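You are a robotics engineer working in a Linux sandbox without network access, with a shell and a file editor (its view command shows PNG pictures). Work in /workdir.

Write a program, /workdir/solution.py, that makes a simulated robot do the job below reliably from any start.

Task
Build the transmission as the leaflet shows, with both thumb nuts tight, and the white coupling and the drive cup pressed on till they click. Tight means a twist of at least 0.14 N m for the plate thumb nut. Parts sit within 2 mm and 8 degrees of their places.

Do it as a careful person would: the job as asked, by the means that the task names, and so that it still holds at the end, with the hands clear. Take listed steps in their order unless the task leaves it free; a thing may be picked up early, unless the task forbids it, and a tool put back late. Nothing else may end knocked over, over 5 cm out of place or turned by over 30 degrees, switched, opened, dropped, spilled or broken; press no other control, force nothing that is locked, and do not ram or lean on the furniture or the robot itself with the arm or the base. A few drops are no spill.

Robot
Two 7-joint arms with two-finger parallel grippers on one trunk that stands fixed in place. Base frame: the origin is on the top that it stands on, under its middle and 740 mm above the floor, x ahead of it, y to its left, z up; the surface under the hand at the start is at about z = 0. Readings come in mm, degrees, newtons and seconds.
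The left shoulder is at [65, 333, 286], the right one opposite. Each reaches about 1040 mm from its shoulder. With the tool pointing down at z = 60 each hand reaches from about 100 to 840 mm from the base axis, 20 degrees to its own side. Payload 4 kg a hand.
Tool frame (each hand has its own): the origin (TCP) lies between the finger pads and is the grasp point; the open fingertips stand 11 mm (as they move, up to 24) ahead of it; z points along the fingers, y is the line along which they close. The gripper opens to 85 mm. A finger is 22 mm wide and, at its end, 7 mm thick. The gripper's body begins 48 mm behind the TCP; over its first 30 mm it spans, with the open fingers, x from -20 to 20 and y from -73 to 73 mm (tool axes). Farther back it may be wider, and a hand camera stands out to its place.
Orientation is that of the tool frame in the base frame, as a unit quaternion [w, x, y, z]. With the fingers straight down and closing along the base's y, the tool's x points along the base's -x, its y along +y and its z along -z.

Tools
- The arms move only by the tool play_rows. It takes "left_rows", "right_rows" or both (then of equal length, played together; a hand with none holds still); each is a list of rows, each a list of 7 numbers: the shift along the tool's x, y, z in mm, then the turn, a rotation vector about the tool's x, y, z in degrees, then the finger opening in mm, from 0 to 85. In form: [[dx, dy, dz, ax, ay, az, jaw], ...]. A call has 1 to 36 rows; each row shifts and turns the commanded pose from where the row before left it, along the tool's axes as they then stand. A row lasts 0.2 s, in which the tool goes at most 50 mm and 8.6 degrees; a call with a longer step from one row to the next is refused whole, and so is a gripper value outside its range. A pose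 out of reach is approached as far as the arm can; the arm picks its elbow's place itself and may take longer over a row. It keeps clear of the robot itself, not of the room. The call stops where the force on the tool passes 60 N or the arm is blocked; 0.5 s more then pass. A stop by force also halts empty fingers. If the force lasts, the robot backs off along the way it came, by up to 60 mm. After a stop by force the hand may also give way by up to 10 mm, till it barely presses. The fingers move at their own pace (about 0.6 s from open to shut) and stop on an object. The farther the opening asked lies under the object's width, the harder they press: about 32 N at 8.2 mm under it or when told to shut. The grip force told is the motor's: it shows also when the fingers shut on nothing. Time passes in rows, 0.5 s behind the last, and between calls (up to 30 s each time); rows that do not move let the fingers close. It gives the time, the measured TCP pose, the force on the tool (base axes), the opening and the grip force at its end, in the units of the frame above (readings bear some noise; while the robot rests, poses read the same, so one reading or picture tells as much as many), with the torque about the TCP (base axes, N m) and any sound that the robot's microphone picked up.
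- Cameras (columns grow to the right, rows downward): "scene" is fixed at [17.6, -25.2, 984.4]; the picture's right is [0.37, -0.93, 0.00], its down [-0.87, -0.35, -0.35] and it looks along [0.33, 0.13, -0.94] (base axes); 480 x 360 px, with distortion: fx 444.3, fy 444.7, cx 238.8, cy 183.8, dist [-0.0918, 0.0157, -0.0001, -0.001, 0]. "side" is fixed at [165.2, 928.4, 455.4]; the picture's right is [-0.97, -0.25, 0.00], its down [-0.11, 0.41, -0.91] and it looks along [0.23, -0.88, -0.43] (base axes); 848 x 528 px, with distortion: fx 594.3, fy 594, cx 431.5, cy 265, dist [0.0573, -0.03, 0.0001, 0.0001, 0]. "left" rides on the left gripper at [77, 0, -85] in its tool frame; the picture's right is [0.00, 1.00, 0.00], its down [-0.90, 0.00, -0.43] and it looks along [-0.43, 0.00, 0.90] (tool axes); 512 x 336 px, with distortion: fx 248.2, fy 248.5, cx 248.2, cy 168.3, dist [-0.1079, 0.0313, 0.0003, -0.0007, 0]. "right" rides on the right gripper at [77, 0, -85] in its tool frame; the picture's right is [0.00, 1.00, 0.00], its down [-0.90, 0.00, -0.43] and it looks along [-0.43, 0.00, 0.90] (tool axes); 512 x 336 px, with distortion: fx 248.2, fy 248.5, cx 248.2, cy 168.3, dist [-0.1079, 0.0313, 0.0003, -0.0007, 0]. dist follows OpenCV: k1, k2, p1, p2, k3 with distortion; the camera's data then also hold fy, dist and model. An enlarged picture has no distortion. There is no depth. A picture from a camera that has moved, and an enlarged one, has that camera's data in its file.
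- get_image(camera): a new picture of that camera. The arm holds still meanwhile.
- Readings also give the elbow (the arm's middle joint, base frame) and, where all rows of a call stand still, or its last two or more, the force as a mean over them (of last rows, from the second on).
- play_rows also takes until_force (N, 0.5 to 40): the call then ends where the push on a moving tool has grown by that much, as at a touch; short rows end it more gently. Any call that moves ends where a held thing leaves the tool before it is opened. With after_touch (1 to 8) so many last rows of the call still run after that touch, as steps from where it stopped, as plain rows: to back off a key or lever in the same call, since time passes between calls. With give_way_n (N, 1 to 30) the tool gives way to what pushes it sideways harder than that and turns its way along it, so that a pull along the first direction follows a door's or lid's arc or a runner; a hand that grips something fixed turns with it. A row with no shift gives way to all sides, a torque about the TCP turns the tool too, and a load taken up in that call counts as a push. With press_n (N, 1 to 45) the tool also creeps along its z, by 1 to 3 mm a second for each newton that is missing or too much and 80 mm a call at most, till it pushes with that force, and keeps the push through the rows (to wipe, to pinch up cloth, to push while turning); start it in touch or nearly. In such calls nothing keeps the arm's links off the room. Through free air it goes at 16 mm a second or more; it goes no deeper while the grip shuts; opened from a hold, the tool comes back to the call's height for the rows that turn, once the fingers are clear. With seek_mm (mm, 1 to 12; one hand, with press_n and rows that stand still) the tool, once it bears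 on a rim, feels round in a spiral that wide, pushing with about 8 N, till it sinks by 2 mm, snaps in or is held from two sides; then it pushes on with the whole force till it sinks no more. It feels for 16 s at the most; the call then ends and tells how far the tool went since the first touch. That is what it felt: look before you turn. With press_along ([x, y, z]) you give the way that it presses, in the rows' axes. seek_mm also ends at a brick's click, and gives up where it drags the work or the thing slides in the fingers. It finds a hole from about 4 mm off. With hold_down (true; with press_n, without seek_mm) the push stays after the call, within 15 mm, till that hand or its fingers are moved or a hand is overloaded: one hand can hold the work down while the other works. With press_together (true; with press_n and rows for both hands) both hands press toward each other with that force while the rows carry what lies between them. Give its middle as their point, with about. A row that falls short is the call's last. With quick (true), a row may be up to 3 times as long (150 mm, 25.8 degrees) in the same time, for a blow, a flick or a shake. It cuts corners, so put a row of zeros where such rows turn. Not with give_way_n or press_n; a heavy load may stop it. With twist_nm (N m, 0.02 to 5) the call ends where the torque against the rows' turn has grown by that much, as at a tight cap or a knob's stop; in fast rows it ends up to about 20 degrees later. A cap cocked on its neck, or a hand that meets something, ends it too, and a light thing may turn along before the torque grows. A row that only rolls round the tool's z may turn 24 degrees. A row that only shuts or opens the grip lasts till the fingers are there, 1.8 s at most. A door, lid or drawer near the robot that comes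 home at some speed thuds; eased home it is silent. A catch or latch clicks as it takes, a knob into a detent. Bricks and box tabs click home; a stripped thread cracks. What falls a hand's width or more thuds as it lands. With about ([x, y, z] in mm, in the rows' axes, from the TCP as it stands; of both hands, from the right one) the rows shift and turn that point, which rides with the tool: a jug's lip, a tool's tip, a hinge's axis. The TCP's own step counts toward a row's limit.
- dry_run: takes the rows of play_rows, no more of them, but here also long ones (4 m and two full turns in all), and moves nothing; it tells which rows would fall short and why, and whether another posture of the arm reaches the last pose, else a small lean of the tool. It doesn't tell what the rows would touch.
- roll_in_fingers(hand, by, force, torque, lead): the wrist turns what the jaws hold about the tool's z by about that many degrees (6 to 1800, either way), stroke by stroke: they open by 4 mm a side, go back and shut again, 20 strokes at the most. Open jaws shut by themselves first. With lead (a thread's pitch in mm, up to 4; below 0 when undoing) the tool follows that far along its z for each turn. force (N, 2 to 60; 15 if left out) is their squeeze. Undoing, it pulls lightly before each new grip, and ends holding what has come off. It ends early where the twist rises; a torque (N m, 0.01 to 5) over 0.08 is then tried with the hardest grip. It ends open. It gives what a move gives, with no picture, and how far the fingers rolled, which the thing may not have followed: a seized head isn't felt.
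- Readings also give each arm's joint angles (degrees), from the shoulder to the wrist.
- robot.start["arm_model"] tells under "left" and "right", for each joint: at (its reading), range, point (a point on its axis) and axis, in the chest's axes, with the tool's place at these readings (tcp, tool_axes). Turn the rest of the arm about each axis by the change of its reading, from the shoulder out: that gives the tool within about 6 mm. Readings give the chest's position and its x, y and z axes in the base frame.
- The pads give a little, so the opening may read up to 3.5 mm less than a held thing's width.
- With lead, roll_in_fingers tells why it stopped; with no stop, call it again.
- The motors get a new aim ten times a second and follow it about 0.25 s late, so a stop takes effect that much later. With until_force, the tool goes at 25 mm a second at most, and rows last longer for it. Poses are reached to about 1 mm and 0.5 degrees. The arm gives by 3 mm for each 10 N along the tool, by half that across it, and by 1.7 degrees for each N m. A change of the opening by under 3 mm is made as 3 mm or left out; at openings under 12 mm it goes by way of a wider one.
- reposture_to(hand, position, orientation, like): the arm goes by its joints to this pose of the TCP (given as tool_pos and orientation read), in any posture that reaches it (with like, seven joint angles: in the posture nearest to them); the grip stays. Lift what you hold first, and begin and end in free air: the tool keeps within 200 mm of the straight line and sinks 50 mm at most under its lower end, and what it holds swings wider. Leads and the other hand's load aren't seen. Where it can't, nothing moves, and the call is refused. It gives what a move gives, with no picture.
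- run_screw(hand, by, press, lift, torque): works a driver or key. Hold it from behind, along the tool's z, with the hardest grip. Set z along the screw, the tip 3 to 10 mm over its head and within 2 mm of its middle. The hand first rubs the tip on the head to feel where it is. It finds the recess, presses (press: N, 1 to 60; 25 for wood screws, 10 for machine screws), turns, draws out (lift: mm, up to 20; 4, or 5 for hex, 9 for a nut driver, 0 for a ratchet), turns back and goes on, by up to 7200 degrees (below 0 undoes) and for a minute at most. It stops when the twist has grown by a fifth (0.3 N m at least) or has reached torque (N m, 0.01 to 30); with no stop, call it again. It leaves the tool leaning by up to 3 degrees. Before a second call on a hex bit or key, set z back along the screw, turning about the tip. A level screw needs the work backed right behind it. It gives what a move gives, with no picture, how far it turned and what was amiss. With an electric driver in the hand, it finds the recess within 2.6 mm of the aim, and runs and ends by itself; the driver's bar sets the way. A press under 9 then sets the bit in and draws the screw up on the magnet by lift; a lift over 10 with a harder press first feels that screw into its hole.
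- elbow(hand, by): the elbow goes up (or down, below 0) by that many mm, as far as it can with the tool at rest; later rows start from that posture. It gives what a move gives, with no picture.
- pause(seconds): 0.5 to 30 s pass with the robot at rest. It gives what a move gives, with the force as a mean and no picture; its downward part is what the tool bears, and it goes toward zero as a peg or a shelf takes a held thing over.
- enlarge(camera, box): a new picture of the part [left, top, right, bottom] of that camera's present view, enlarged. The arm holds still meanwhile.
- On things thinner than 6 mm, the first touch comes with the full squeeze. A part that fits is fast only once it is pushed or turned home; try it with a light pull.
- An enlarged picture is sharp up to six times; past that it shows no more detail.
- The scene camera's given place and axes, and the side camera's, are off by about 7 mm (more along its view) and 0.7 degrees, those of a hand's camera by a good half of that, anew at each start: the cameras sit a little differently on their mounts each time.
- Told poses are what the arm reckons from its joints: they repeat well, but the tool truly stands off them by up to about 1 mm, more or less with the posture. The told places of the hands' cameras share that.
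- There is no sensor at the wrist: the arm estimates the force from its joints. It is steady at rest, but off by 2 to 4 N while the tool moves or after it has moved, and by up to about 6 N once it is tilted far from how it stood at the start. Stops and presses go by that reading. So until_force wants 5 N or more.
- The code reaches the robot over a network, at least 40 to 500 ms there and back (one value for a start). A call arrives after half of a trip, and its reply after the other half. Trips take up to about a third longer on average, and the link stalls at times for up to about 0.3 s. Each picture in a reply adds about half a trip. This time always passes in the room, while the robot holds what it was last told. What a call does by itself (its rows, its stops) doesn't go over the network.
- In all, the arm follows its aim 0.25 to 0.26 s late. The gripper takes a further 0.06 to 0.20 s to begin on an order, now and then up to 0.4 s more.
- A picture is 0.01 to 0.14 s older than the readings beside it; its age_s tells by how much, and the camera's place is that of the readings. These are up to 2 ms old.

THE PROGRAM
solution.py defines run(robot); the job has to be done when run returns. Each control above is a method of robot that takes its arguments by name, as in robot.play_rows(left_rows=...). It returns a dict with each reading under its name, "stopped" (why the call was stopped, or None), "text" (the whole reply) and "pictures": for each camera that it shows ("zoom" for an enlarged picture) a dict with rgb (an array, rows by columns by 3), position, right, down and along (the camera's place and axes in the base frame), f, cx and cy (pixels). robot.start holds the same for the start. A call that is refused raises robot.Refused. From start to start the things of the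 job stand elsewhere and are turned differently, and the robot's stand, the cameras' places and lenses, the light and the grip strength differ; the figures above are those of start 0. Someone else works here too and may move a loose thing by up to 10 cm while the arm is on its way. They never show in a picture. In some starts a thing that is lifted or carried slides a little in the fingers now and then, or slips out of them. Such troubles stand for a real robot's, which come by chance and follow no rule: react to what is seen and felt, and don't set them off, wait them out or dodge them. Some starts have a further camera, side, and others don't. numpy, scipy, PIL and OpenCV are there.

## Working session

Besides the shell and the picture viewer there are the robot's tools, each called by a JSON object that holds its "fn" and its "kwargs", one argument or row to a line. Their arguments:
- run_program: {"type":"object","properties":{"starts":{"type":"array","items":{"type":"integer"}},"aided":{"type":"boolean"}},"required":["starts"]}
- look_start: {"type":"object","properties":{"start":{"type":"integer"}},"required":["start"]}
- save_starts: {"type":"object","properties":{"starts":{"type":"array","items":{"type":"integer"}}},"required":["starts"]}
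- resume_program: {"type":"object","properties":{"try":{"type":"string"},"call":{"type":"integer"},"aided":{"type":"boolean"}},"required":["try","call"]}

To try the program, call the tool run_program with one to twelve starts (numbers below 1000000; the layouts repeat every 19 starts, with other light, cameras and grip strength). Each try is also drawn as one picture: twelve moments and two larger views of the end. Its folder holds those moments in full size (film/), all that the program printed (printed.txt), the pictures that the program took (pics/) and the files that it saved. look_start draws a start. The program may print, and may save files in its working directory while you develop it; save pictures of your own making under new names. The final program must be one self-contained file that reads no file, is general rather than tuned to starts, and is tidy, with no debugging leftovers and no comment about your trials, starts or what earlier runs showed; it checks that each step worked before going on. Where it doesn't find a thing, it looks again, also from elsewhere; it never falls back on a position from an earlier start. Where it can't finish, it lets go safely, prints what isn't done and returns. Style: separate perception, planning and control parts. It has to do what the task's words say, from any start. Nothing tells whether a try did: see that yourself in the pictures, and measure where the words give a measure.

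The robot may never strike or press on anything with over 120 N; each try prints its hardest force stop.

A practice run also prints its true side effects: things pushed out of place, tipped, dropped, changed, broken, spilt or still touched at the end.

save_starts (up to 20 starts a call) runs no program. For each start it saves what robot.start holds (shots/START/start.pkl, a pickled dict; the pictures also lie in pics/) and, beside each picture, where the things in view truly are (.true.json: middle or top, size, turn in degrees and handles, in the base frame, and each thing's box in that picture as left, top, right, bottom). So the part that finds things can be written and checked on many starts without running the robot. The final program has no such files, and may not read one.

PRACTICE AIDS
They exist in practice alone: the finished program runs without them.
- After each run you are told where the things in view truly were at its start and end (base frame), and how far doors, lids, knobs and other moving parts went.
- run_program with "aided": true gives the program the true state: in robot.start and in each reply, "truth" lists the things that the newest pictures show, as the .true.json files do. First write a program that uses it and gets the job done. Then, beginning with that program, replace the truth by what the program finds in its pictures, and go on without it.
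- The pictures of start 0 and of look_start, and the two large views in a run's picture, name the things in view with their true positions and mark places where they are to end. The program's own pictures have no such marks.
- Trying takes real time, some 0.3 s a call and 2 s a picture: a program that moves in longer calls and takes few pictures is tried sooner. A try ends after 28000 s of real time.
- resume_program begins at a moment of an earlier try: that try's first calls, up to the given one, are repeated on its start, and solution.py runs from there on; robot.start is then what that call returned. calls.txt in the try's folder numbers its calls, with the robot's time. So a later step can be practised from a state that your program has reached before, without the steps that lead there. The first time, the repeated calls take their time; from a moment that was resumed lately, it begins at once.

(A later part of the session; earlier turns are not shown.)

```bash
cd /workdir; ls -la . src dev runs; wc -l src/*.py; cat src/a_head.py src/b_kit.py
```

```text
.:
total 68
drwxr-xr-x  8 agent agent  4096 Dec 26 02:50 .
drwxr-xr-x 22 root  root   4096 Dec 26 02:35 ..
drwxr-xr-x  2 agent agent  4096 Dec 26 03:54 dev
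drwxr-xr-x  2 agent agent  4096 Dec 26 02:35 pics
drwxr-xr-x 28 agent agent  4096 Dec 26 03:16 runs
drwxr-xr-x 21 agent agent  4096 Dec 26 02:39 shots
-rw-r--r--  1 agent agent 33803 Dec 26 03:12 solution.py
drwxr-xr-x  2 agent agent  4096 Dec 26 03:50 src
drwxr-xr-x  3 agent agent  4096 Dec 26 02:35 start0

dev:
total 96
drwxr-xr-x 2 agent agent 4096 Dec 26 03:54 .
drwxr-xr-x 8 agent agent 4096 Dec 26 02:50 ..
-rw-r--r-- 1 agent agent  232 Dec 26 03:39 all_scenes.sh
-rw-r--r-- 1 agent agent 3401 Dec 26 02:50 ba.py
-rw-r--r-- 1 agent agent  656 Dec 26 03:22 cal_test.py
-rw-r--r-- 1 agent agent  434 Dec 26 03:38 chart.py
-rw-r--r-- 1 agent agent 1393 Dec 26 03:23 col.py
-rw-r--r-- 1 agent agent 2255 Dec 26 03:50 common.py
-rw-r--r-- 1 agent agent 6441 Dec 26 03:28 corr.pkl
-rw-r--r-- 1 agent agent  607 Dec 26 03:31 crops.py
-rw-r--r-- 1 agent agent  949 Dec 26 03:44 dbg.py
-rw-r--r-- 1 agent agent 4157 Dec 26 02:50 fit0.py
-rw-r--r-- 1 agent agent 1091 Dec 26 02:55 g1.py
-rw-r--r-- 1 agent agent 1380 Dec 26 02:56 g2.py
-rw-r--r-- 1 agent agent 2921 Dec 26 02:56 g3.py
-rw-r--r-- 1 agent agent 1770 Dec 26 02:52 kin0.py
-rw-r--r-- 1 agent agent  939 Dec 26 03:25 leaf.py
-rw-r--r-- 1 agent agent 3247 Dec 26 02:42 lib0.py
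-rw-r--r-- 1 agent agent  763 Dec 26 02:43 mont.py
-rw-r--r-- 1 agent agent 1715 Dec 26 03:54 plan_test.py
-rw-r--r-- 1 agent agent 2106 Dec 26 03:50 scene_test.py
-rw-r--r-- 1 agent agent 1787 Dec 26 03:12 t_survey.py

runs:
total 112
drwxr-xr-x 28 agent agent 4096 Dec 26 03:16 .
drwxr-xr-x  8 agent agent 4096 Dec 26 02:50 ..
drwxr-xr-x  3 agent agent 4096 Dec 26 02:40 002_start1
drwxr-xr-x  4 agent agent 4096 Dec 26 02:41 003_start0
drwxr-xr-x  4 agent agent 4096 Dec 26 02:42 004_start0
drwxr-xr-x  4 agent agent 4096 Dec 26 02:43 005_start0
drwxr-xr-x  4 agent agent 4096 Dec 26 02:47 006_start0
drwxr-xr-x  4 agent agent 4096 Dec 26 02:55 007_start0
drwxr-xr-x  4 agent agent 4096 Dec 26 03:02 008_start19
drwxr-xr-x  4 agent agent 4096 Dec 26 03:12 009_start0
drwxr-xr-x  4 agent agent 4096 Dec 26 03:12 009_start1
drwxr-xr-x  4 agent agent 4096 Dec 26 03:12 009_start11
drwxr-xr-x  4 agent agent 4096 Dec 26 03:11 009_start5
drwxr-xr-x  4 agent agent 4096 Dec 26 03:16 010_start21
drwxr-xr-x  4 agent agent 4096 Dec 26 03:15 010_start22
drwxr-xr-x  4 agent agent 4096 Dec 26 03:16 010_start23
drwxr-xr-x  4 agent agent 4096 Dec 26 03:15 010_start25
drwxr-xr-x  4 agent agent 4096 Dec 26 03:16 010_start26
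drwxr-xr-x  4 agent agent 4096 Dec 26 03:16 010_start27
drwxr-xr-x  4 agent agent 4096 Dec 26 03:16 010_start28
drwxr-xr-x  4 agent agent 4096 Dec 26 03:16 010_start29
drwxr-xr-x  4 agent agent 4096 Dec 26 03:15 010_start31
drwxr-xr-x  4 agent agent 4096 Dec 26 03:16 010_start32
drwxr-xr-x  4 agent agent 4096 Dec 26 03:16 010_start33
drwxr-xr-x  4 agent agent 4096 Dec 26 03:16 010_start34
drwxr-xr-x  4 agent agent 4096 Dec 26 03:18 011_start35
drwxr-xr-x  4 agent agent 4096 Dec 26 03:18 011_start36
drwxr-xr-x  4 agent agent 4096 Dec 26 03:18 011_start37

src:
total 84
drwxr-xr-x 2 agent agent  4096 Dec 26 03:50 .
drwxr-xr-x 8 agent agent  4096 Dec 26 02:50 ..
-rw-r--r-- 1 agent agent  7563 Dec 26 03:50 a_head.py
-rw-r--r-- 1 agent agent  9098 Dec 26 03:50 b_kit.py
-rw-r--r-- 1 agent agent 14828 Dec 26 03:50 c_see.py
-rw-r--r-- 1 agent agent 18332 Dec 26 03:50 d_scene.py
-rw-r--r-- 1 agent agent  3028 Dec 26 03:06 e_plan.py
-rw-r--r-- 1 agent agent 11799 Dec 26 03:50 f_grasp.py
-rw-r--r-- 1 agent agent  3218 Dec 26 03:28 g_arm.py
  198 src/a_head.py
  179 src/b_kit.py
  296 src/c_see.py
  352 src/d_scene.py
   53 src/e_plan.py
  234 src/f_grasp.py
   79 src/g_arm.py
 1391 total
"""Builds the crawler transmission shown on the leaflet, with two arms and their hand cameras.

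Parts of this file: geometry, the kit, perception, planning, control and the job.
Lengths are in mm and angles in degrees; a pose is a 4 x 4 matrix.
"""
import itertools
import math
from dataclasses import dataclass, field
from enum import IntEnum
from functools import cache, cached_property

import cv2
import numpy as np
from scipy import ndimage
from scipy.spatial.transform import Rotation


class Trouble(Exception):
    """A step did not go as planned, and may be tried again."""


class GiveUp(Exception):
    """The job cannot be finished."""


# ======================================================================================
# Geometry
# ======================================================================================

def frame(rotation=np.eye(3), position=(0, 0, 0)):
    pose = np.eye(4)
    pose[:3, :3], pose[:3, 3] = rotation, position
    return pose


def inverse(pose):
    return frame(pose[:3, :3].T, -pose[:3, :3].T @ pose[:3, 3])


def apply(pose, points):
    return np.asarray(points) @ pose[:3, :3].T + pose[:3, 3]


def shift(x=0.0, y=0.0, z=0.0):
    return frame(position=(x, y, z))


def turn(axis, degrees):
    return frame(Rotation.from_euler(axis, degrees, degrees=True).as_matrix())


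def twist(step):
    """The pose for a shift (first three numbers) and a rotation vector (last three)."""
    return frame(Rotation.from_rotvec(step[3:], degrees=True).as_matrix(), step[:3])


def untwist(pose):
    return np.r_[pose[:3, 3], Rotation.from_matrix(pose[:3, :3]).as_rotvec(degrees=True)]


def unit(vectors):
    return vectors / (np.linalg.norm(vectors, axis=-1, keepdims=True) + 1e-12)


def angle_between(a, b):
    return math.degrees(math.acos(np.clip(np.dot(a, b), -1, 1)))


def lean(pose):
    """The angle between a pose's z and the vertical."""
    return angle_between(pose[:3, 2], (0, 0, 1))


def heading(pose):
    return math.degrees(math.atan2(pose[1, 0], pose[0, 0]))


def along(start, end):
    """A pose at the start whose z points to the end."""
    return frame(Rotation.align_vectors([end - start], [(0, 0, 1)])[0].as_matrix(), start)


def spun_like(pose, other):
    """The pose, turned about its z so that its x comes nearest to the other's."""
    return pose @ turn("z", heading(inverse(pose) @ other))


def grid(*axes):
    return np.stack(np.meshgrid(*axes, indexing="ij"), -1).reshape(-1, len(axes)).astype(float)


def span(reach, step):
    count = math.ceil(reach / step)
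    return np.arange(-count, count + 1) * step


def circle(radius, z, x=0.0):
    """Edge samples (point and tangent) on a level circle."""
    angle = np.linspace(0, 2 * np.pi, max(16, int(5 * radius)), endpoint=False)
    cos, sin = np.cos(angle), np.sin(angle)
    return np.stack([x + radius * cos, radius * sin, z + 0 * angle, -sin, cos, 0 * angle], 1)


def line(start, end, step):
    start, end = np.array(start, float), np.array(end, float)
    count = max(2, int(np.linalg.norm(end - start) / step))
    share = (np.arange(count) + 0.5)[:, None] / count
    return np.hstack([start + share * (end - start), np.tile(unit(end - start), (count, 1))])


def polygon(corners, z, step=2.5):
    return np.vstack([line((*a, z), (*b, z), step) for a, b in zip(corners, corners[1:] + corners[:1])])


class Shape:
    """A union of upright cylinders (x, y, radius, z0, z1) and boxes (low corner, high corner),
    with its sharp edges and, from the lowest up, its bores (x, radius, z0, z1)."""

    def __init__(self, edges=(), cylinders=(), boxes=(), bores=()):
        self.edges = np.vstack([np.zeros((0, 6)), *edges])
        self.cylinders, self.bores = list(cylinders), list(bores)
        self.boxes = [(np.array(low, float), np.array(high, float)) for low, high in boxes]
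        bounds = self.boxes + [((x - r, y - r, z0), (x + r, y + r, z1)) for x, y, r, z0, z1 in self.cylinders]
        self.low, self.high = np.min([b[0] for b in bounds], 0), np.max([b[1] for b in bounds], 0)
        self.middle = (self.low + self.high) / 2
        self.size = np.linalg.norm(self.high - self.low) / 2

    def corners(self):
        return grid(*zip(self.low, self.high))

    def distance(self, points):
        """The distance of points from the solid; below zero inside it."""
        nearest = np.full(points.shape[:-1], np.inf)
        gaps = [np.maximum(low - points, points - high) for low, high in self.boxes]
        for x, y, radius, z0, z1 in self.cylinders:
            gaps.append(np.stack([np.hypot(points[..., 0] - x, points[..., 1] - y) - radius,
                                  np.maximum(z0 - points[..., 2], points[..., 2] - z1)], -1))
        for gap in gaps:
            outside = np.sqrt((np.maximum(gap, 0) ** 2).sum(-1))
            nearest = np.minimum(nearest, outside + np.minimum(gap.max(-1), 0))
        return nearest

    def hides(self, points, eye, margin):
        """Which points the solid, grown by a margin, hides from the eye."""
        points, hidden = points.copy(), np.zeros(len(points), bool)
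        for x, radius, z0, z1 in self.bores:
            within = (np.hypot(points[:, 0] - x, points[:, 1]) < radius + 0.1) & \
                     (points[:, 2] > z0 - 0.1) & (points[:, 2] < z1)
            inner = points[within]
            points[within] = inner + (eye - inner) * ((z1 - inner[:, 2]) / (eye[2] - inner[:, 2]))[:, None]
            hidden |= within & (np.hypot(points[:, 0] - x, points[:, 1]) > radius + 0.1)
        ray = eye - points + 1e-9
        for low, high in self.boxes:
            a, b = (low - margin - points) / ray, (high + margin - points) / ray
            hidden |= np.maximum(np.minimum(a, b).max(1), 0) < np.minimum(np.maximum(a, b).min(1), 1)
        for x, y, radius, z0, z1 in self.cylinders:
            a, b = (z0 - margin - points[:, 2]) / ray[:, 2], (z1 + margin - points[:, 2]) / ray[:, 2]
            enter, leave = np.maximum(np.minimum(a, b), 0), np.minimum(np.maximum(a, b), 1)
            off, flat = points[:, :2] - (x, y), ray[:, :2]
            closest = np.clip(-(off * flat).sum(1) / (flat ** 2).sum(1), enter, leave)
            hidden |= (enter < leave) & (((off + closest[:, None] * flat) ** 2).sum(1) < (radius + margin) ** 2)
        return hidden

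    def outline(self, eye):
        """Samples of the edges and silhouettes that an eye sees."""
        samples = [self.edges]
        for x, y, radius, z0, z1 in self.cylinders:
            away = math.hypot(eye[0] - x, eye[1] - y)
            if away > radius + 0.15 * abs(eye[2] - z1):
                for side in (-1, 1):
                    angle = math.atan2(eye[1] - y, eye[0] - x) + side * math.acos(radius / away)
                    foot = (x + radius * math.cos(angle), y + radius * math.sin(angle))
                    step = 1.2 * math.hypot(away, eye[2] - z1) / away
                    samples.append(line((*foot, z0), (*foot, z1), step))
        samples = np.vstack(samples)
        return samples[~self.hides(samples[:, :3], eye, -0.15)]


@dataclass(eq=False)
class Solid:
    shape: Shape
    pose: np.ndarray

    @property
    def middle(self):
        return apply(self.pose, self.shape.middle)

    def corners(self):
        return apply(self.pose, self.shape.corners())

    def distance(self, points):
        return self.shape.distance(apply(inverse(self.pose), points))

    def hides(self, points, eye, margin=0.7):
        back = inverse(self.pose)
        return self.shape.hides(apply(back, points), apply(back, eye), margin)


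# ======================================================================================
# The kit and the robot's own measures
# ======================================================================================

POCKETS = (-39.0, -11.0, 29.0)  # along the base, from its MOTOR end
STUDS = (-74.0, 74.0)
LOWER_TOP, UPPER_TOP, PLATE_THICKNESS, POCKET_DEPTH, STUD_TOP = 24.0, 63.0, 8.0, 4.0, 69.0
MAT_TOP, PEG_SHOULDER, PLATE_REST = 7.0, 14.0, 15.0
HUB_FOOT, PUSH_FIT = 8.0, 8.0  # how far a shaft stands out under its hub, and goes into cup or coupling


Colour = IntEnum("Colour", "WOOD MAT RED BLUE BRASS GREY BLACK GLARE OTHER", start=0)


def plate_shape(bottom, on_block):
    """One of the two red plates; the lower one comes with its block and studs."""
    top = bottom + PLATE_THICKNESS
    floor = top - POCKET_DEPTH
    centres = ((72, 12), (-72, 12), (-72, -12), (72, -12))
    rim = [(x + 15.9 * math.cos(a), y + 15.9 * math.sin(a)) for quarter, (x, y) in enumerate(centres)
           for a in np.radians(90 * quarter + 22.5 * np.arange(5))]
    edges = [polygon(rim, top), polygon(rim, bottom)]
    edges += [circle(r, z, x) for x in POCKETS for r, z in ((11.55, top), (6.5, floor), (6.5, bottom))]
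    bores = [(x, *bore) for x in POCKETS for bore in ((6.5, bottom, floor), (11.55, floor, top))]
    boxes = [((-87.9, -12, bottom), (87.9, 12, top)), ((-72, -27.9, bottom), (72, 27.9, top))]
    cylinders = [(x, y, 15.7, bottom, top) for x, y in centres]
    if on_block:
        edges.append(polygon([(97.6, 41.8), (-97.6, 41.8), (-97.6, -41.8), (97.6, -41.8)], bottom - 0.4, 4))
        edges += [circle(2.05, STUD_TOP, x) for x in STUDS]
        boxes.append(((-97.6, -41.8, 0), (97.6, 41.8, bottom - 0.4)))
        cylinders += [(x, 0, 2.9, top, STUD_TOP - 1) for x in STUDS]
    else:
        edges += [circle(3.6, z, x) for x in STUDS for z in (top, bottom)]
        bores += [(x, 3.6, bottom, top) for x in STUDS]
    return Shape(edges, cylinders, boxes, bores)


def round_shape(cylinders, rims):
    return Shape([circle(*rim) for rim in rims], [(0, 0, *cylinder) for cylinder in cylinders])


def gear_shape(radius, height):
    return round_shape([(3.75, 1.1, height - 1.1), (5.75, HUB_FOOT, 35), (radius, 15, 27)],
                       [(2.6, height), (3.75, height - 1.1), (5.75, 35), (5.75, 27), (radius, 27),
                        (radius, 15), (5.75, 15), (5.75, HUB_FOOT), (3.75, 1.1), (2.6, 0)])


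@dataclass(eq=False)
class Kind:
    """A sort of part. Its frame has the origin in the middle of its foot and z along its axis."""
    name: str
    shape: Shape
    height: float
    zones: tuple = ()          # where it may be gripped, the best first: (z0, z1, width)
    hold: float = 8.0          # the length of contact with the pads that is wanted
    drop: float = 0.0          # how far over its seat it may be let go
    reversible: bool = False   # whether either end may be the top
    most_tilt: float = 90.0    # the largest angle between tool and axis when it is fitted
    colours: tuple = ()        # its own colour first, then those of shade and reflections
    rests: tuple = ()          # the leans in which it can lie when it isn't upright


STEEL = (Colour.GREY, Colour.BLACK, Colour.WOOD, Colour.MAT, Colour.RED)
BRASS = (Colour.BRASS, Colour.GREY, Colour.BLACK, Colour.WOOD, Colour.OTHER)
BLACK = (Colour.BLACK, Colour.GREY)
BASE = Kind("base", plate_shape(LOWER_TOP - PLATE_THICKNESS, True), STUD_TOP)
PLATE = Kind("upper plate", plate_shape(0, False), 8, ((0, 8, 56),), most_tilt=0)
BEARING = Kind("bearing", round_shape([(10.95, 0, 7)], [(r, z) for r in (10.8, 9.45, 5.55, 4.45) for z in (0, 7)]),
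               7, ((0, 7, 22),), 4.5, 2.5, True, 20, (Colour.BLUE, *STEEL), (30, 90))
SMALL_GEAR = Kind("small gear", gear_shape(12.8, 56), 56, ((37, 55, 7.5), (15, 27, 23)), 15,
                  colours=BRASS, rests=(63, 90, 105))
IDLER_GEAR = Kind("idler gear", gear_shape(16.8, 48), 48, ((37, 47, 7.5), (15, 27, 31)), 10,
                  colours=STEEL, rests=(52, 90, 119))
LARGE_GEAR = Kind("large gear", gear_shape(24.8, 56), 56, ((37, 55, 7.5), (15, 27, 47)), 15,
                  colours=BLACK, rests=(37, 90, 124))
SLEEVE = Kind("sleeve", round_shape([(7.8, 0, 31)], [(r, z) for r in (7.75, 4.15) for z in (0, 31)]),
              31, ((0, 31, 15.5),), 14, reversible=True, colours=STEEL, rests=(30, 90))
NUT = Kind("thumb nut", round_shape([(10, 0.5, 13)], [(10, 13), (3.2, 13), (10, 0.5), (3.2, 0)]),
           13, ((1, 13, 20),), 8, reversible=True, most_tilt=0, colours=BRASS, rests=(34, 90))
CUP = Kind("drive cup", round_shape([(8.95, 0, 21)], [(8.9, 21), (6.75, 21), (5.95, 20.2), (8.9, 0)]),
           21, ((0, 21, 18),), 12, most_tilt=0, colours=BLACK, rests=(30, 90))
COUPLING = Kind("coupling", round_shape([(8, 0, 9.4), (5.5, 9.4, 13.9)],
                                        [(8, 0), (8, 3.9), (8, 5.8), (8, 9.4), (5.5, 13.9), (4.5, 15)]),
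                15, ((0, 9.4, 16),), 7, most_tilt=0, colours=(Colour.GREY,), rests=(30, 90))
ROUND_KINDS = (BEARING, LARGE_GEAR, IDLER_GEAR, SMALL_GEAR, SLEEVE, NUT, CUP, COUPLING)


@dataclass(eq=False)
class Part(Solid):
    kind: Kind = None
    score: float = 0.0


def part_at(kind, pose, score=0.0):
    return Part(kind.shape, pose, kind, score)


@dataclass(eq=False)
class Slot:
    """A part's place in the finished transmission, in the base's frame."""
    name: str
    kind: Kind
    x: float
    z: float
    host: Kind     # what it goes on or into
    mouth: float   # the height at which its foot first meets the assembly
    filled: bool = False

    def pose(self, base):
        return base @ shift(self.x, 0, self.z)


def leaflet_steps():
    """The slots in the leaflet's order."""
    shafts, ends = list(zip(("motor", "idler", "axle"), POCKETS)), list(zip(("motor", "axle"), STUDS))
    gears = list(zip((SMALL_GEAR, IDLER_GEAR, LARGE_GEAR), POCKETS))
    lower, upper = LOWER_TOP - POCKET_DEPTH, UPPER_TOP - POCKET_DEPTH
    gear_foot = lower + BEARING.height - HUB_FOOT
    shaft_top = gear_foot + SMALL_GEAR.height
    return [*(Slot(f"lower {name} bearing", BEARING, x, lower, BASE, LOWER_TOP) for name, x in shafts),
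            *(Slot(gear.name, gear, x, gear_foot, BEARING, lower + BEARING.height) for gear, x in gears),
            *(Slot(f"sleeve at the {name} end", SLEEVE, x, LOWER_TOP, BASE, STUD_TOP) for name, x in ends),
            Slot("upper plate", PLATE, 0, UPPER_TOP - PLATE_THICKNESS, BASE, shaft_top),
            *(Slot(f"upper {name} bearing", BEARING, x, upper, PLATE, shaft_top) for name, x in shafts),
            *(Slot(f"thumb nut at the {name} end", NUT, x, UPPER_TOP, BASE, STUD_TOP) for name, x in ends),
            Slot("drive cup", CUP, POCKETS[2], shaft_top - PUSH_FIT, BEARING, shaft_top),
            Slot("coupling", COUPLING, POCKETS[0], shaft_top - PUSH_FIT, BEARING, shaft_top)]


def box(low, high, pose=np.eye(4)):
    return Solid(Shape(boxes=[(low, high)]), pose)


def post(radius, bottom, top, pose):
    return Solid(Shape(cylinders=[(0, 0, radius, bottom, top)]), pose)


def leaflet_stand(foot, width):
    """The leaning leaflet and the room behind it, from the middle of its front edge."""
    return box((0, -width / 2, -20), (250, width / 2, 305), foot @ turn("y", 25))


COLUMNS = {hand: Solid(Shape(cylinders=[(0, 0, 49, 0, 200), (0, 0, 64, 200, 345)]), shift(60, y))
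           for hand, y in (("left", 330), ("right", -330))}
MAST = [post(52, 0, 85, shift()), box((-110, -28, 80), (77, 28, 108)), post(22, 0, 1000, shift(z=105) @ turn("y", -14))]
TOOL_DOWN = turn("y", 180)
FULL_OPENING, PAD_HALF_WIDTH, PAD_LENGTH, WRIST_LENGTH = 85.0, 11.0, 37.5, 310.0


def fingertip(opening):
    """How far the fingertips stand ahead of the TCP."""
    return math.sqrt(57.15 ** 2 - (opening / 2 - 6) ** 2) - 32.85


def finger_shape(opening):
    """The fingers and their links, as they block the hand camera's view."""
    half, tip = opening / 2, fingertip(opening)
    boxes = []
    for side in (-1, 1):
        for width, inner, outer, near, far in ((11, 0, 7.5, 0, 38), (7.5, 7, 13, 6, 42), (14, 2, 31, 37, 56),
                                               (20, -8, 42, 56, 75)):
            y = sorted((side * (half + inner), side * (half + outer)))
            boxes.append(((-width, y[0], tip - far), (width, y[1], tip - near)))
    return Shape(boxes=boxes)


@cache
def hand_points(opening):
    """Points on the surface of the hand, in the tool's frame; close together at the fingertips."""
    body = [((-20, -73, -97), (20, 73, -48)), ((-38, -38, -175), (38, 38, -95)), ((-57, -15, -122), (-35, 15, -82)),
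            ((35, -14, -118), (97, 14, -82)), ((30, -46, -175), (79, 46, -125))]
    found = []
    for low, high in finger_shape(opening).boxes + body:
        step = 4.5 if high[2] > fingertip(opening) - 10 else 14
        points = grid(*(np.linspace(a, b, 2 * math.ceil((b - a) / step / 2) + 1) for a, b in zip(low, high)))
        found.append(points[(np.isclose(points, low) | np.isclose(points, high)).sum(1) >= 2 - (step < 5)])
    return np.vstack(found)
```

```bash
cd /workdir; cat src/c_see.py
```

```text
# ======================================================================================
# Perception: fitting the kit's shapes to the edges in pictures
# ======================================================================================

EDGE_LEVEL = 0.012  # the slope of root brightness, per pixel, that counts as half an edge
DIRECTIONS = 12


def slopes(rgb, blur):
    root = cv2.GaussianBlur(np.sqrt(rgb.astype(np.float32) / 255), (0, 0), blur)
    return cv2.Sobel(root, -1, 1, 0, scale=1 / 8), cv2.Sobel(root, -1, 0, 1, scale=1 / 8)


def edge_strength(gx, gy, nx, ny):
    """How much more the colour changes along the normal (nx, ny) than across it."""
    along, across = gx * nx + gy * ny, gy * nx - gx * ny
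    return np.maximum(np.sqrt((along ** 2).sum(-1)) - np.sqrt((across ** 2).sum(-1)), 0)


def sample(image, pixels, method=cv2.INTER_LINEAR):
    """The image's values at a table of pixel places."""
    pixels = pixels.astype(np.float32)
    return cv2.remap(image, pixels[..., 0], pixels[..., 1], method)


def tints(rgb):
    """The logarithms of red and of blue over green."""
    soft = cv2.GaussianBlur(rgb, (0, 0), 0.8).astype(np.float32) + 4
    return np.log(soft[..., ::2] / soft[..., 1:2])


def wood_tint(views):
    """The tint of the table, as the commonest warm one in pictures of it."""
    found = np.concatenate([tints(view.rgb)[::4, ::4].reshape(-1, 2) for view in views])
    warm = found[(found[:, 0] - found[:, 1] > 0.15) & (found[:, 0] < 0.5)]
    tint = np.percentile(warm[:, 0], 55), np.percentile(warm[:, 1], 40)
    return np.median(warm[np.linalg.norm(warm - tint, axis=1) < 0.11], 0)


def colour_classes(rgb, wood):
    """Sorts the pixels by their tint against the table's, which takes the camera's colour cast out."""
    red, blue = np.moveaxis(tints(rgb) - wood, -1, 0)
    light = rgb[..., 1]
    classes = np.full(light.shape, Colour.OTHER, np.uint8)
    classes[(abs(red + 0.1) < 0.13) & (abs(blue - 0.25) < 0.2)] = Colour.GREY
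    classes[(abs(red) < 0.25) & (blue < -0.1)] = Colour.BRASS
    classes[(abs(red) < 0.09) & (blue > -0.18) & (blue < 0.12)] = Colour.WOOD
    classes[(red < -0.1) & (blue > 0.5)] = Colour.BLUE
    classes[np.hypot(red + 0.39, blue - 0.34) < 0.14] = Colour.MAT
    bare = light[(classes == Colour.WOOD) | (classes == Colour.MAT)]
    usual, bright = np.percentile(bare, (50, 85)) if len(bare) > 500 else (150, 180)
    classes[light < 0.36 * usual] = Colour.BLACK
    classes[light > min(1.25 * bright, 249)] = Colour.GLARE
    classes[(red > 0.3) & (blue > 0)] = Colour.RED
    return classes


def camera_pose(picture):
    return frame(np.stack([picture["right"], picture["down"], picture["along"]], 1), picture["position"])


class Camera:
    """A hand camera: its lens, its mounting on the tool and the tint that the table has in it."""

    def __init__(self, picture, tool):
        self.lens, self.mount = picture, inverse(tool) @ camera_pose(picture)
        self.correction, self.wood = np.eye(4), None

    @property
    def size(self):
        return np.array(self.lens["rgb"].shape[1::-1], float)

    def pixels(self, points, tool):
        local = apply(inverse(tool @ self.mount @ self.correction), points)
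        flat = local[:, :2] / np.maximum(local[:, 2:], 30)
        square = np.minimum((flat ** 2).sum(1, keepdims=True), 2)
        k1, k2 = self.lens.get("dist", (0, 0))[:2]
        return flat * (1 + k1 * square + k2 * square ** 2) * self.lens["f"] + (self.lens["cx"], self.lens["cy"])

    def would_show(self, points, tool, hiders):
        """The share of the points that a picture from a tool pose would show."""
        pixels, eye = self.pixels(points, tool), (tool @ self.mount @ self.correction)[:3, 3]
        shown = ((pixels > 8) & (pixels < self.size - 8)).all(1)
        for solid in hiders:
            shown &= ~solid.hides(points, eye)
        return shown.mean()

    def box_around(self, points, tool):
        """The part of the picture that holds the points, as far as the camera's field does."""
        pixels, whole = self.pixels(points, tool), self.size
        low, high = np.clip(pixels.min(0), 0, whole), np.clip(pixels.max(0), 0, whole)
        size = whole * np.clip(((high - low + 6) / whole).max(), 1 / 6, 1)
        corner = np.clip((low + high - size) / 2, 0, whole - size)
        return [*corner, *(corner + size)]


class View:
    """An enlarged picture with its pinhole camera and the solids of the hand that stand in it."""

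    def __init__(self, picture, camera, blockers):
        self.rgb, self.focal = picture["rgb"], picture["f"]
        self.centre = np.array([picture["cx"], picture["cy"]])
        self.told, self.camera, self.blockers = camera_pose(picture), camera, blockers
        self.tables = {}

    @cached_property
    def slopes(self):
        return slopes(self.rgb, 0.8)

    @cached_property
    def colours(self):
        return colour_classes(self.rgb, self.camera.wood)

    @property
    def pose(self):
        return self.told @ self.camera.correction

    @property
    def eye(self):
        return self.pose[:3, 3]

    def project(self, points):
        local = apply(inverse(self.pose), points)
        return self.centre + self.focal * local[..., :2] / np.maximum(local[..., 2:], 1)

    def on_level(self, pixels, z):
        """Where the rays through pixels meet the level z."""
        flat = (np.asarray(pixels, float) - self.centre) / self.focal
        rays = np.concatenate([flat, np.ones_like(flat[..., :1])], -1) @ self.pose[:3, :3].T
        return self.eye + rays * (z - self.eye[2]) / rays[..., 2:]

    def grain(self, point):
        """The size of a pixel at a point."""
        return max(apply(inverse(self.pose), point)[2], 1) / self.focal

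    def shows(self, points, hiders=()):
        pixels, eye = self.project(points), self.eye
        shown = ((pixels > 3) & (pixels < np.array(self.rgb.shape[1::-1]) - 4)).all(-1)
        rays = unit(points - eye)
        for solid in (*self.blockers, *hiders):
            way = solid.middle - eye
            near = shown & (way @ way - (rays @ way) ** 2 < (solid.shape.size + 2) ** 2)
            if near.any():
                shown[near] = ~solid.hides(points[near], eye)
        return shown

    def outline(self, shape, pose, hiders=()):
        """The shape's visible edge samples: points, tangents and normals in the picture."""
        samples = shape.outline(apply(inverse(pose), self.eye))
        points, tangents = apply(pose, samples[:, :3]), samples[:, 3:] @ pose[:3, :3].T
        shown = self.shows(points, hiders)
        points, tangents = points[shown], tangents[shown]
        normals = unit(self.project(points + 0.1 * tangents) - self.project(points))[:, ::-1] * (1, -1)
        return points, tangents, normals

    def match(self, shape, pose, hiders, reach):
        """For each edge sample: its point, the way across the edge, how far along that way
        the best edge in the picture lies, and how clear that edge is."""
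        points, tangents, normals = self.outline(shape, pose, hiders)
        across = unit(np.cross(points - self.eye, tangents))
        if not len(points):
            return points, across, np.zeros(0), np.zeros(0)
        grain = self.grain(points.mean(0))
        reach = max(reach, 1.5 * grain)
        steps = span(reach, 0.6 * grain)
        pixels = self.project(points[:, None] + across[:, None] * steps[:, None])
        profile = edge_strength(*(sample(slope, pixels) for slope in self.slopes), *normals.T[:, :, None, None])
        before, here, after = profile[:, :-2], profile[:, 1:-1], profile[:, 2:]
        clear = np.where((here >= before) & (here > after), here ** 2 / (here ** 2 + EDGE_LEVEL ** 2), 0)
        best = np.arange(len(points)), (clear * here ** 0.25 * np.exp(-1.5 * (steps[1:-1] / reach) ** 2)).argmax(1)
        bend = np.minimum(before[best] - 2 * here[best] + after[best], -1e-9)
        offset = steps[1:-1][best[1]] + 0.3 * grain * np.clip((before[best] - after[best]) / bend, -1, 1)
        return points, across, offset, clear[best]

    def silhouette(self, shape, pose):
        """The pixels that a round part covers."""
        covered = np.zeros(self.rgb.shape[:2], np.uint8)
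        for _, _, radius, z0, z1 in shape.cylinders:
            rims = apply(pose, np.vstack([circle(radius, z0), circle(radius, z1)])[:, :3])
            cv2.fillConvexPoly(covered, cv2.convexHull(np.round(self.project(rims)).astype(np.int32)), 1)
        return covered

    def edge_table(self, scale):
        """For each edge direction, a reduced map that is near 1 close to such an edge."""
        if scale not in self.tables:
            small = cv2.resize(self.rgb, None, fx=1 / scale, fy=1 / scale, interpolation=cv2.INTER_AREA)
            gx, gy = slopes(small, 0.7)
            maps = []
            for angle in np.arange(DIRECTIONS) * np.pi / DIRECTIONS:
                strength = edge_strength(gx, gy, math.cos(angle), math.sin(angle)) ** 2
                clear = strength / (strength + (1.5 * EDGE_LEVEL) ** 2)
                maps.append(np.pad((clear + cv2.dilate(clear, np.ones((3, 3)))) / 2, 1))
            self.tables[scale] = np.array(maps, np.float32)
        return self.tables[scale]

    def support(self, shape, pose, shifts, grain, hiders=(), most=150):
        """For each shift of the pose, the mean edge evidence along the outline; and its samples' count."""
        points, _, normals = self.outline(shape, pose, hiders)
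        count = len(points)
        if not count:
            return np.zeros(len(shifts)), 0
        chosen = np.linspace(0, count - 1, min(count, most)).astype(int)
        points, normals = points[chosen], normals[chosen]
        scale = max(1, round(grain / self.grain(points.mean(0))))
        table = self.edge_table(scale)
        _, rows, columns = table.shape
        local = apply(inverse(self.pose), points).T.astype(np.float32)
        moved = (shifts @ self.pose[:3, :3]).T.astype(np.float32)[:, :, None]
        zoom = np.float32(self.focal / scale) / (local[2] + moved[2])
        cx, cy = np.float32((self.centre + 0.5) / scale + 1)
        column = np.clip((local[0] + moved[0]) * zoom + cx, 0, columns - 1).astype(np.int32)
        row = np.clip((local[1] + moved[1]) * zoom + cy, 0, rows - 1).astype(np.int32)
        layer = np.round(np.arctan2(normals[:, 1], normals[:, 0]) * DIRECTIONS / np.pi).astype(np.int32) % DIRECTIONS
        return table.ravel()[(layer * rows + row) * columns + column].mean(1), count


def search(shape, poses, shifts, views, grain, hiders=()):
    """Of all the poses, each moved by all the shifts, the one that the edges support best."""
    best, best_score = poses[0], -1
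    for pose in poses:
        found = [view.support(shape, pose, shifts, grain, hiders) for view in views]
        scores = sum(evidence * count for evidence, count in found) / (sum(count for _, count in found) + 20)
        if scores.max() > best_score:
            best, best_score = shift(*shifts[scores.argmax()]) @ pose, scores.max()
    return best


def levers(points, across, pivot):
    """How a small twist of the pivot's frame moves edge points across their edges."""
    local, way = apply(inverse(pivot), points), across @ pivot[:3, :3]
    return np.hstack([way, np.radians(np.cross(local, way))])


def robust_step(rows, offsets, weights, now, spread, reach):
    """The least-squares step that moves samples onto their edges, held to zero by the spread."""
    step, prior = np.zeros(len(now)), 1 / np.asarray(spread, float) ** 2
    for width in (reach, reach / 2, reach / 3, reach / 3):
        trust = 4 * weights / (1 + ((rows @ step - offsets) / width) ** 2)
        step = np.linalg.solve(rows.T @ (rows * trust[:, None]) + np.diag(prior),
                               rows.T @ (offsets * trust) - prior * now)
    return step


def fit(shape, pose, views, spread, hiders=(), reaches=(1.5, 1.0, 0.7, 0.5, 0.4), expected=None, axes=np.eye(4)):
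    """Refines a pose. The spread tells how far, along and about the axes, it may differ from the expected."""
    expected = pose if expected is None else expected
    anchor = frame(axes[:3, :3], apply(expected, shape.middle))
    for reach in reaches:
        found = map(np.concatenate, zip(*(view.match(shape, pose, hiders, reach) for view in views)))
        points, across, offsets, weights = found
        pivot = pose @ inverse(expected) @ anchor
        now = untwist(inverse(anchor) @ pivot)
        step = robust_step(levers(points, across, pivot), offsets, weights, now, spread, reach)
        pose = pivot @ twist(step) @ inverse(pivot) @ pose
    return pose


def agreement(shape, pose, views, hiders=(), tolerance=0.35):
    """The share of a shape's visible outline that lies on edges in the pictures."""
    total, count = 0.0, 0
    for view in views:
        width = max(tolerance, view.grain(apply(pose, shape.middle)))
        _, _, offsets, weights = view.match(shape, pose, hiders, 1.5 * width)
        total += (weights * np.exp(-0.5 * (offsets / width) ** 2)).sum()
        count += len(weights)
    return total / (count + 15)


def calibrate(camera, views, base, hiders):
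    """Corrects a hand camera's mounting from several views of the base. Returns the base's pose."""
    shape, shifts, seen = BASE.shape, grid(span(21, 1.5), span(21, 1.5), span(8, 4)), []
    camera.correction = np.eye(4)
    for view in views:
        rough = search(shape, [base @ turn("z", a) for a in (-2, 0, 2)], shifts, [view], 1.2, hiders)
        seen.append(fit(shape, rough, [view], (20, 20, 20, 0.3, 0.3, 5), hiders, (4, 3, 2, 1.5, 1, 0.7)))
    rows = np.vstack([np.hstack([np.eye(3)[:, :2], -view.told[:3, :3]]) for view in views])
    places = np.concatenate([pose[:3, 3] for pose in seen])
    trust = np.ones(len(places))
    for _ in range(5):
        solution = np.linalg.lstsq(rows * trust[:, None], places * trust, rcond=None)[0]
        trust = 1 / np.hypot(1, rows @ solution - places)
    spin = np.median([heading(inverse(base) @ pose) for pose in seen])
    level = shift(*solution[:2]) @ turn("z", heading(base) + spin)
    state = np.r_[np.zeros(6), solution[2:], np.zeros(3)]
    spread = (20, 20, 0.05, 0.01, 0.01, 5, 10, 10, 10, 0.5, 0.5, 0.5)
    for reach in (3, 2.5, 2, 1.5, 1, 0.7, 0.6, 0.5):
        base, camera.correction, found = level @ twist(state[:6]), twist(state[6:]), []
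        for view in views:
            points, across, offsets, weights = view.match(shape, base, hiders, reach)
            rows = np.hstack([levers(points, across, base), -levers(points, across, view.pose)])
            found.append((rows, offsets, weights))
        state = state + robust_step(*map(np.concatenate, zip(*found)), state, spread, reach)
    camera.correction = twist(state[6:])
    return level @ twist(state[:6])
```

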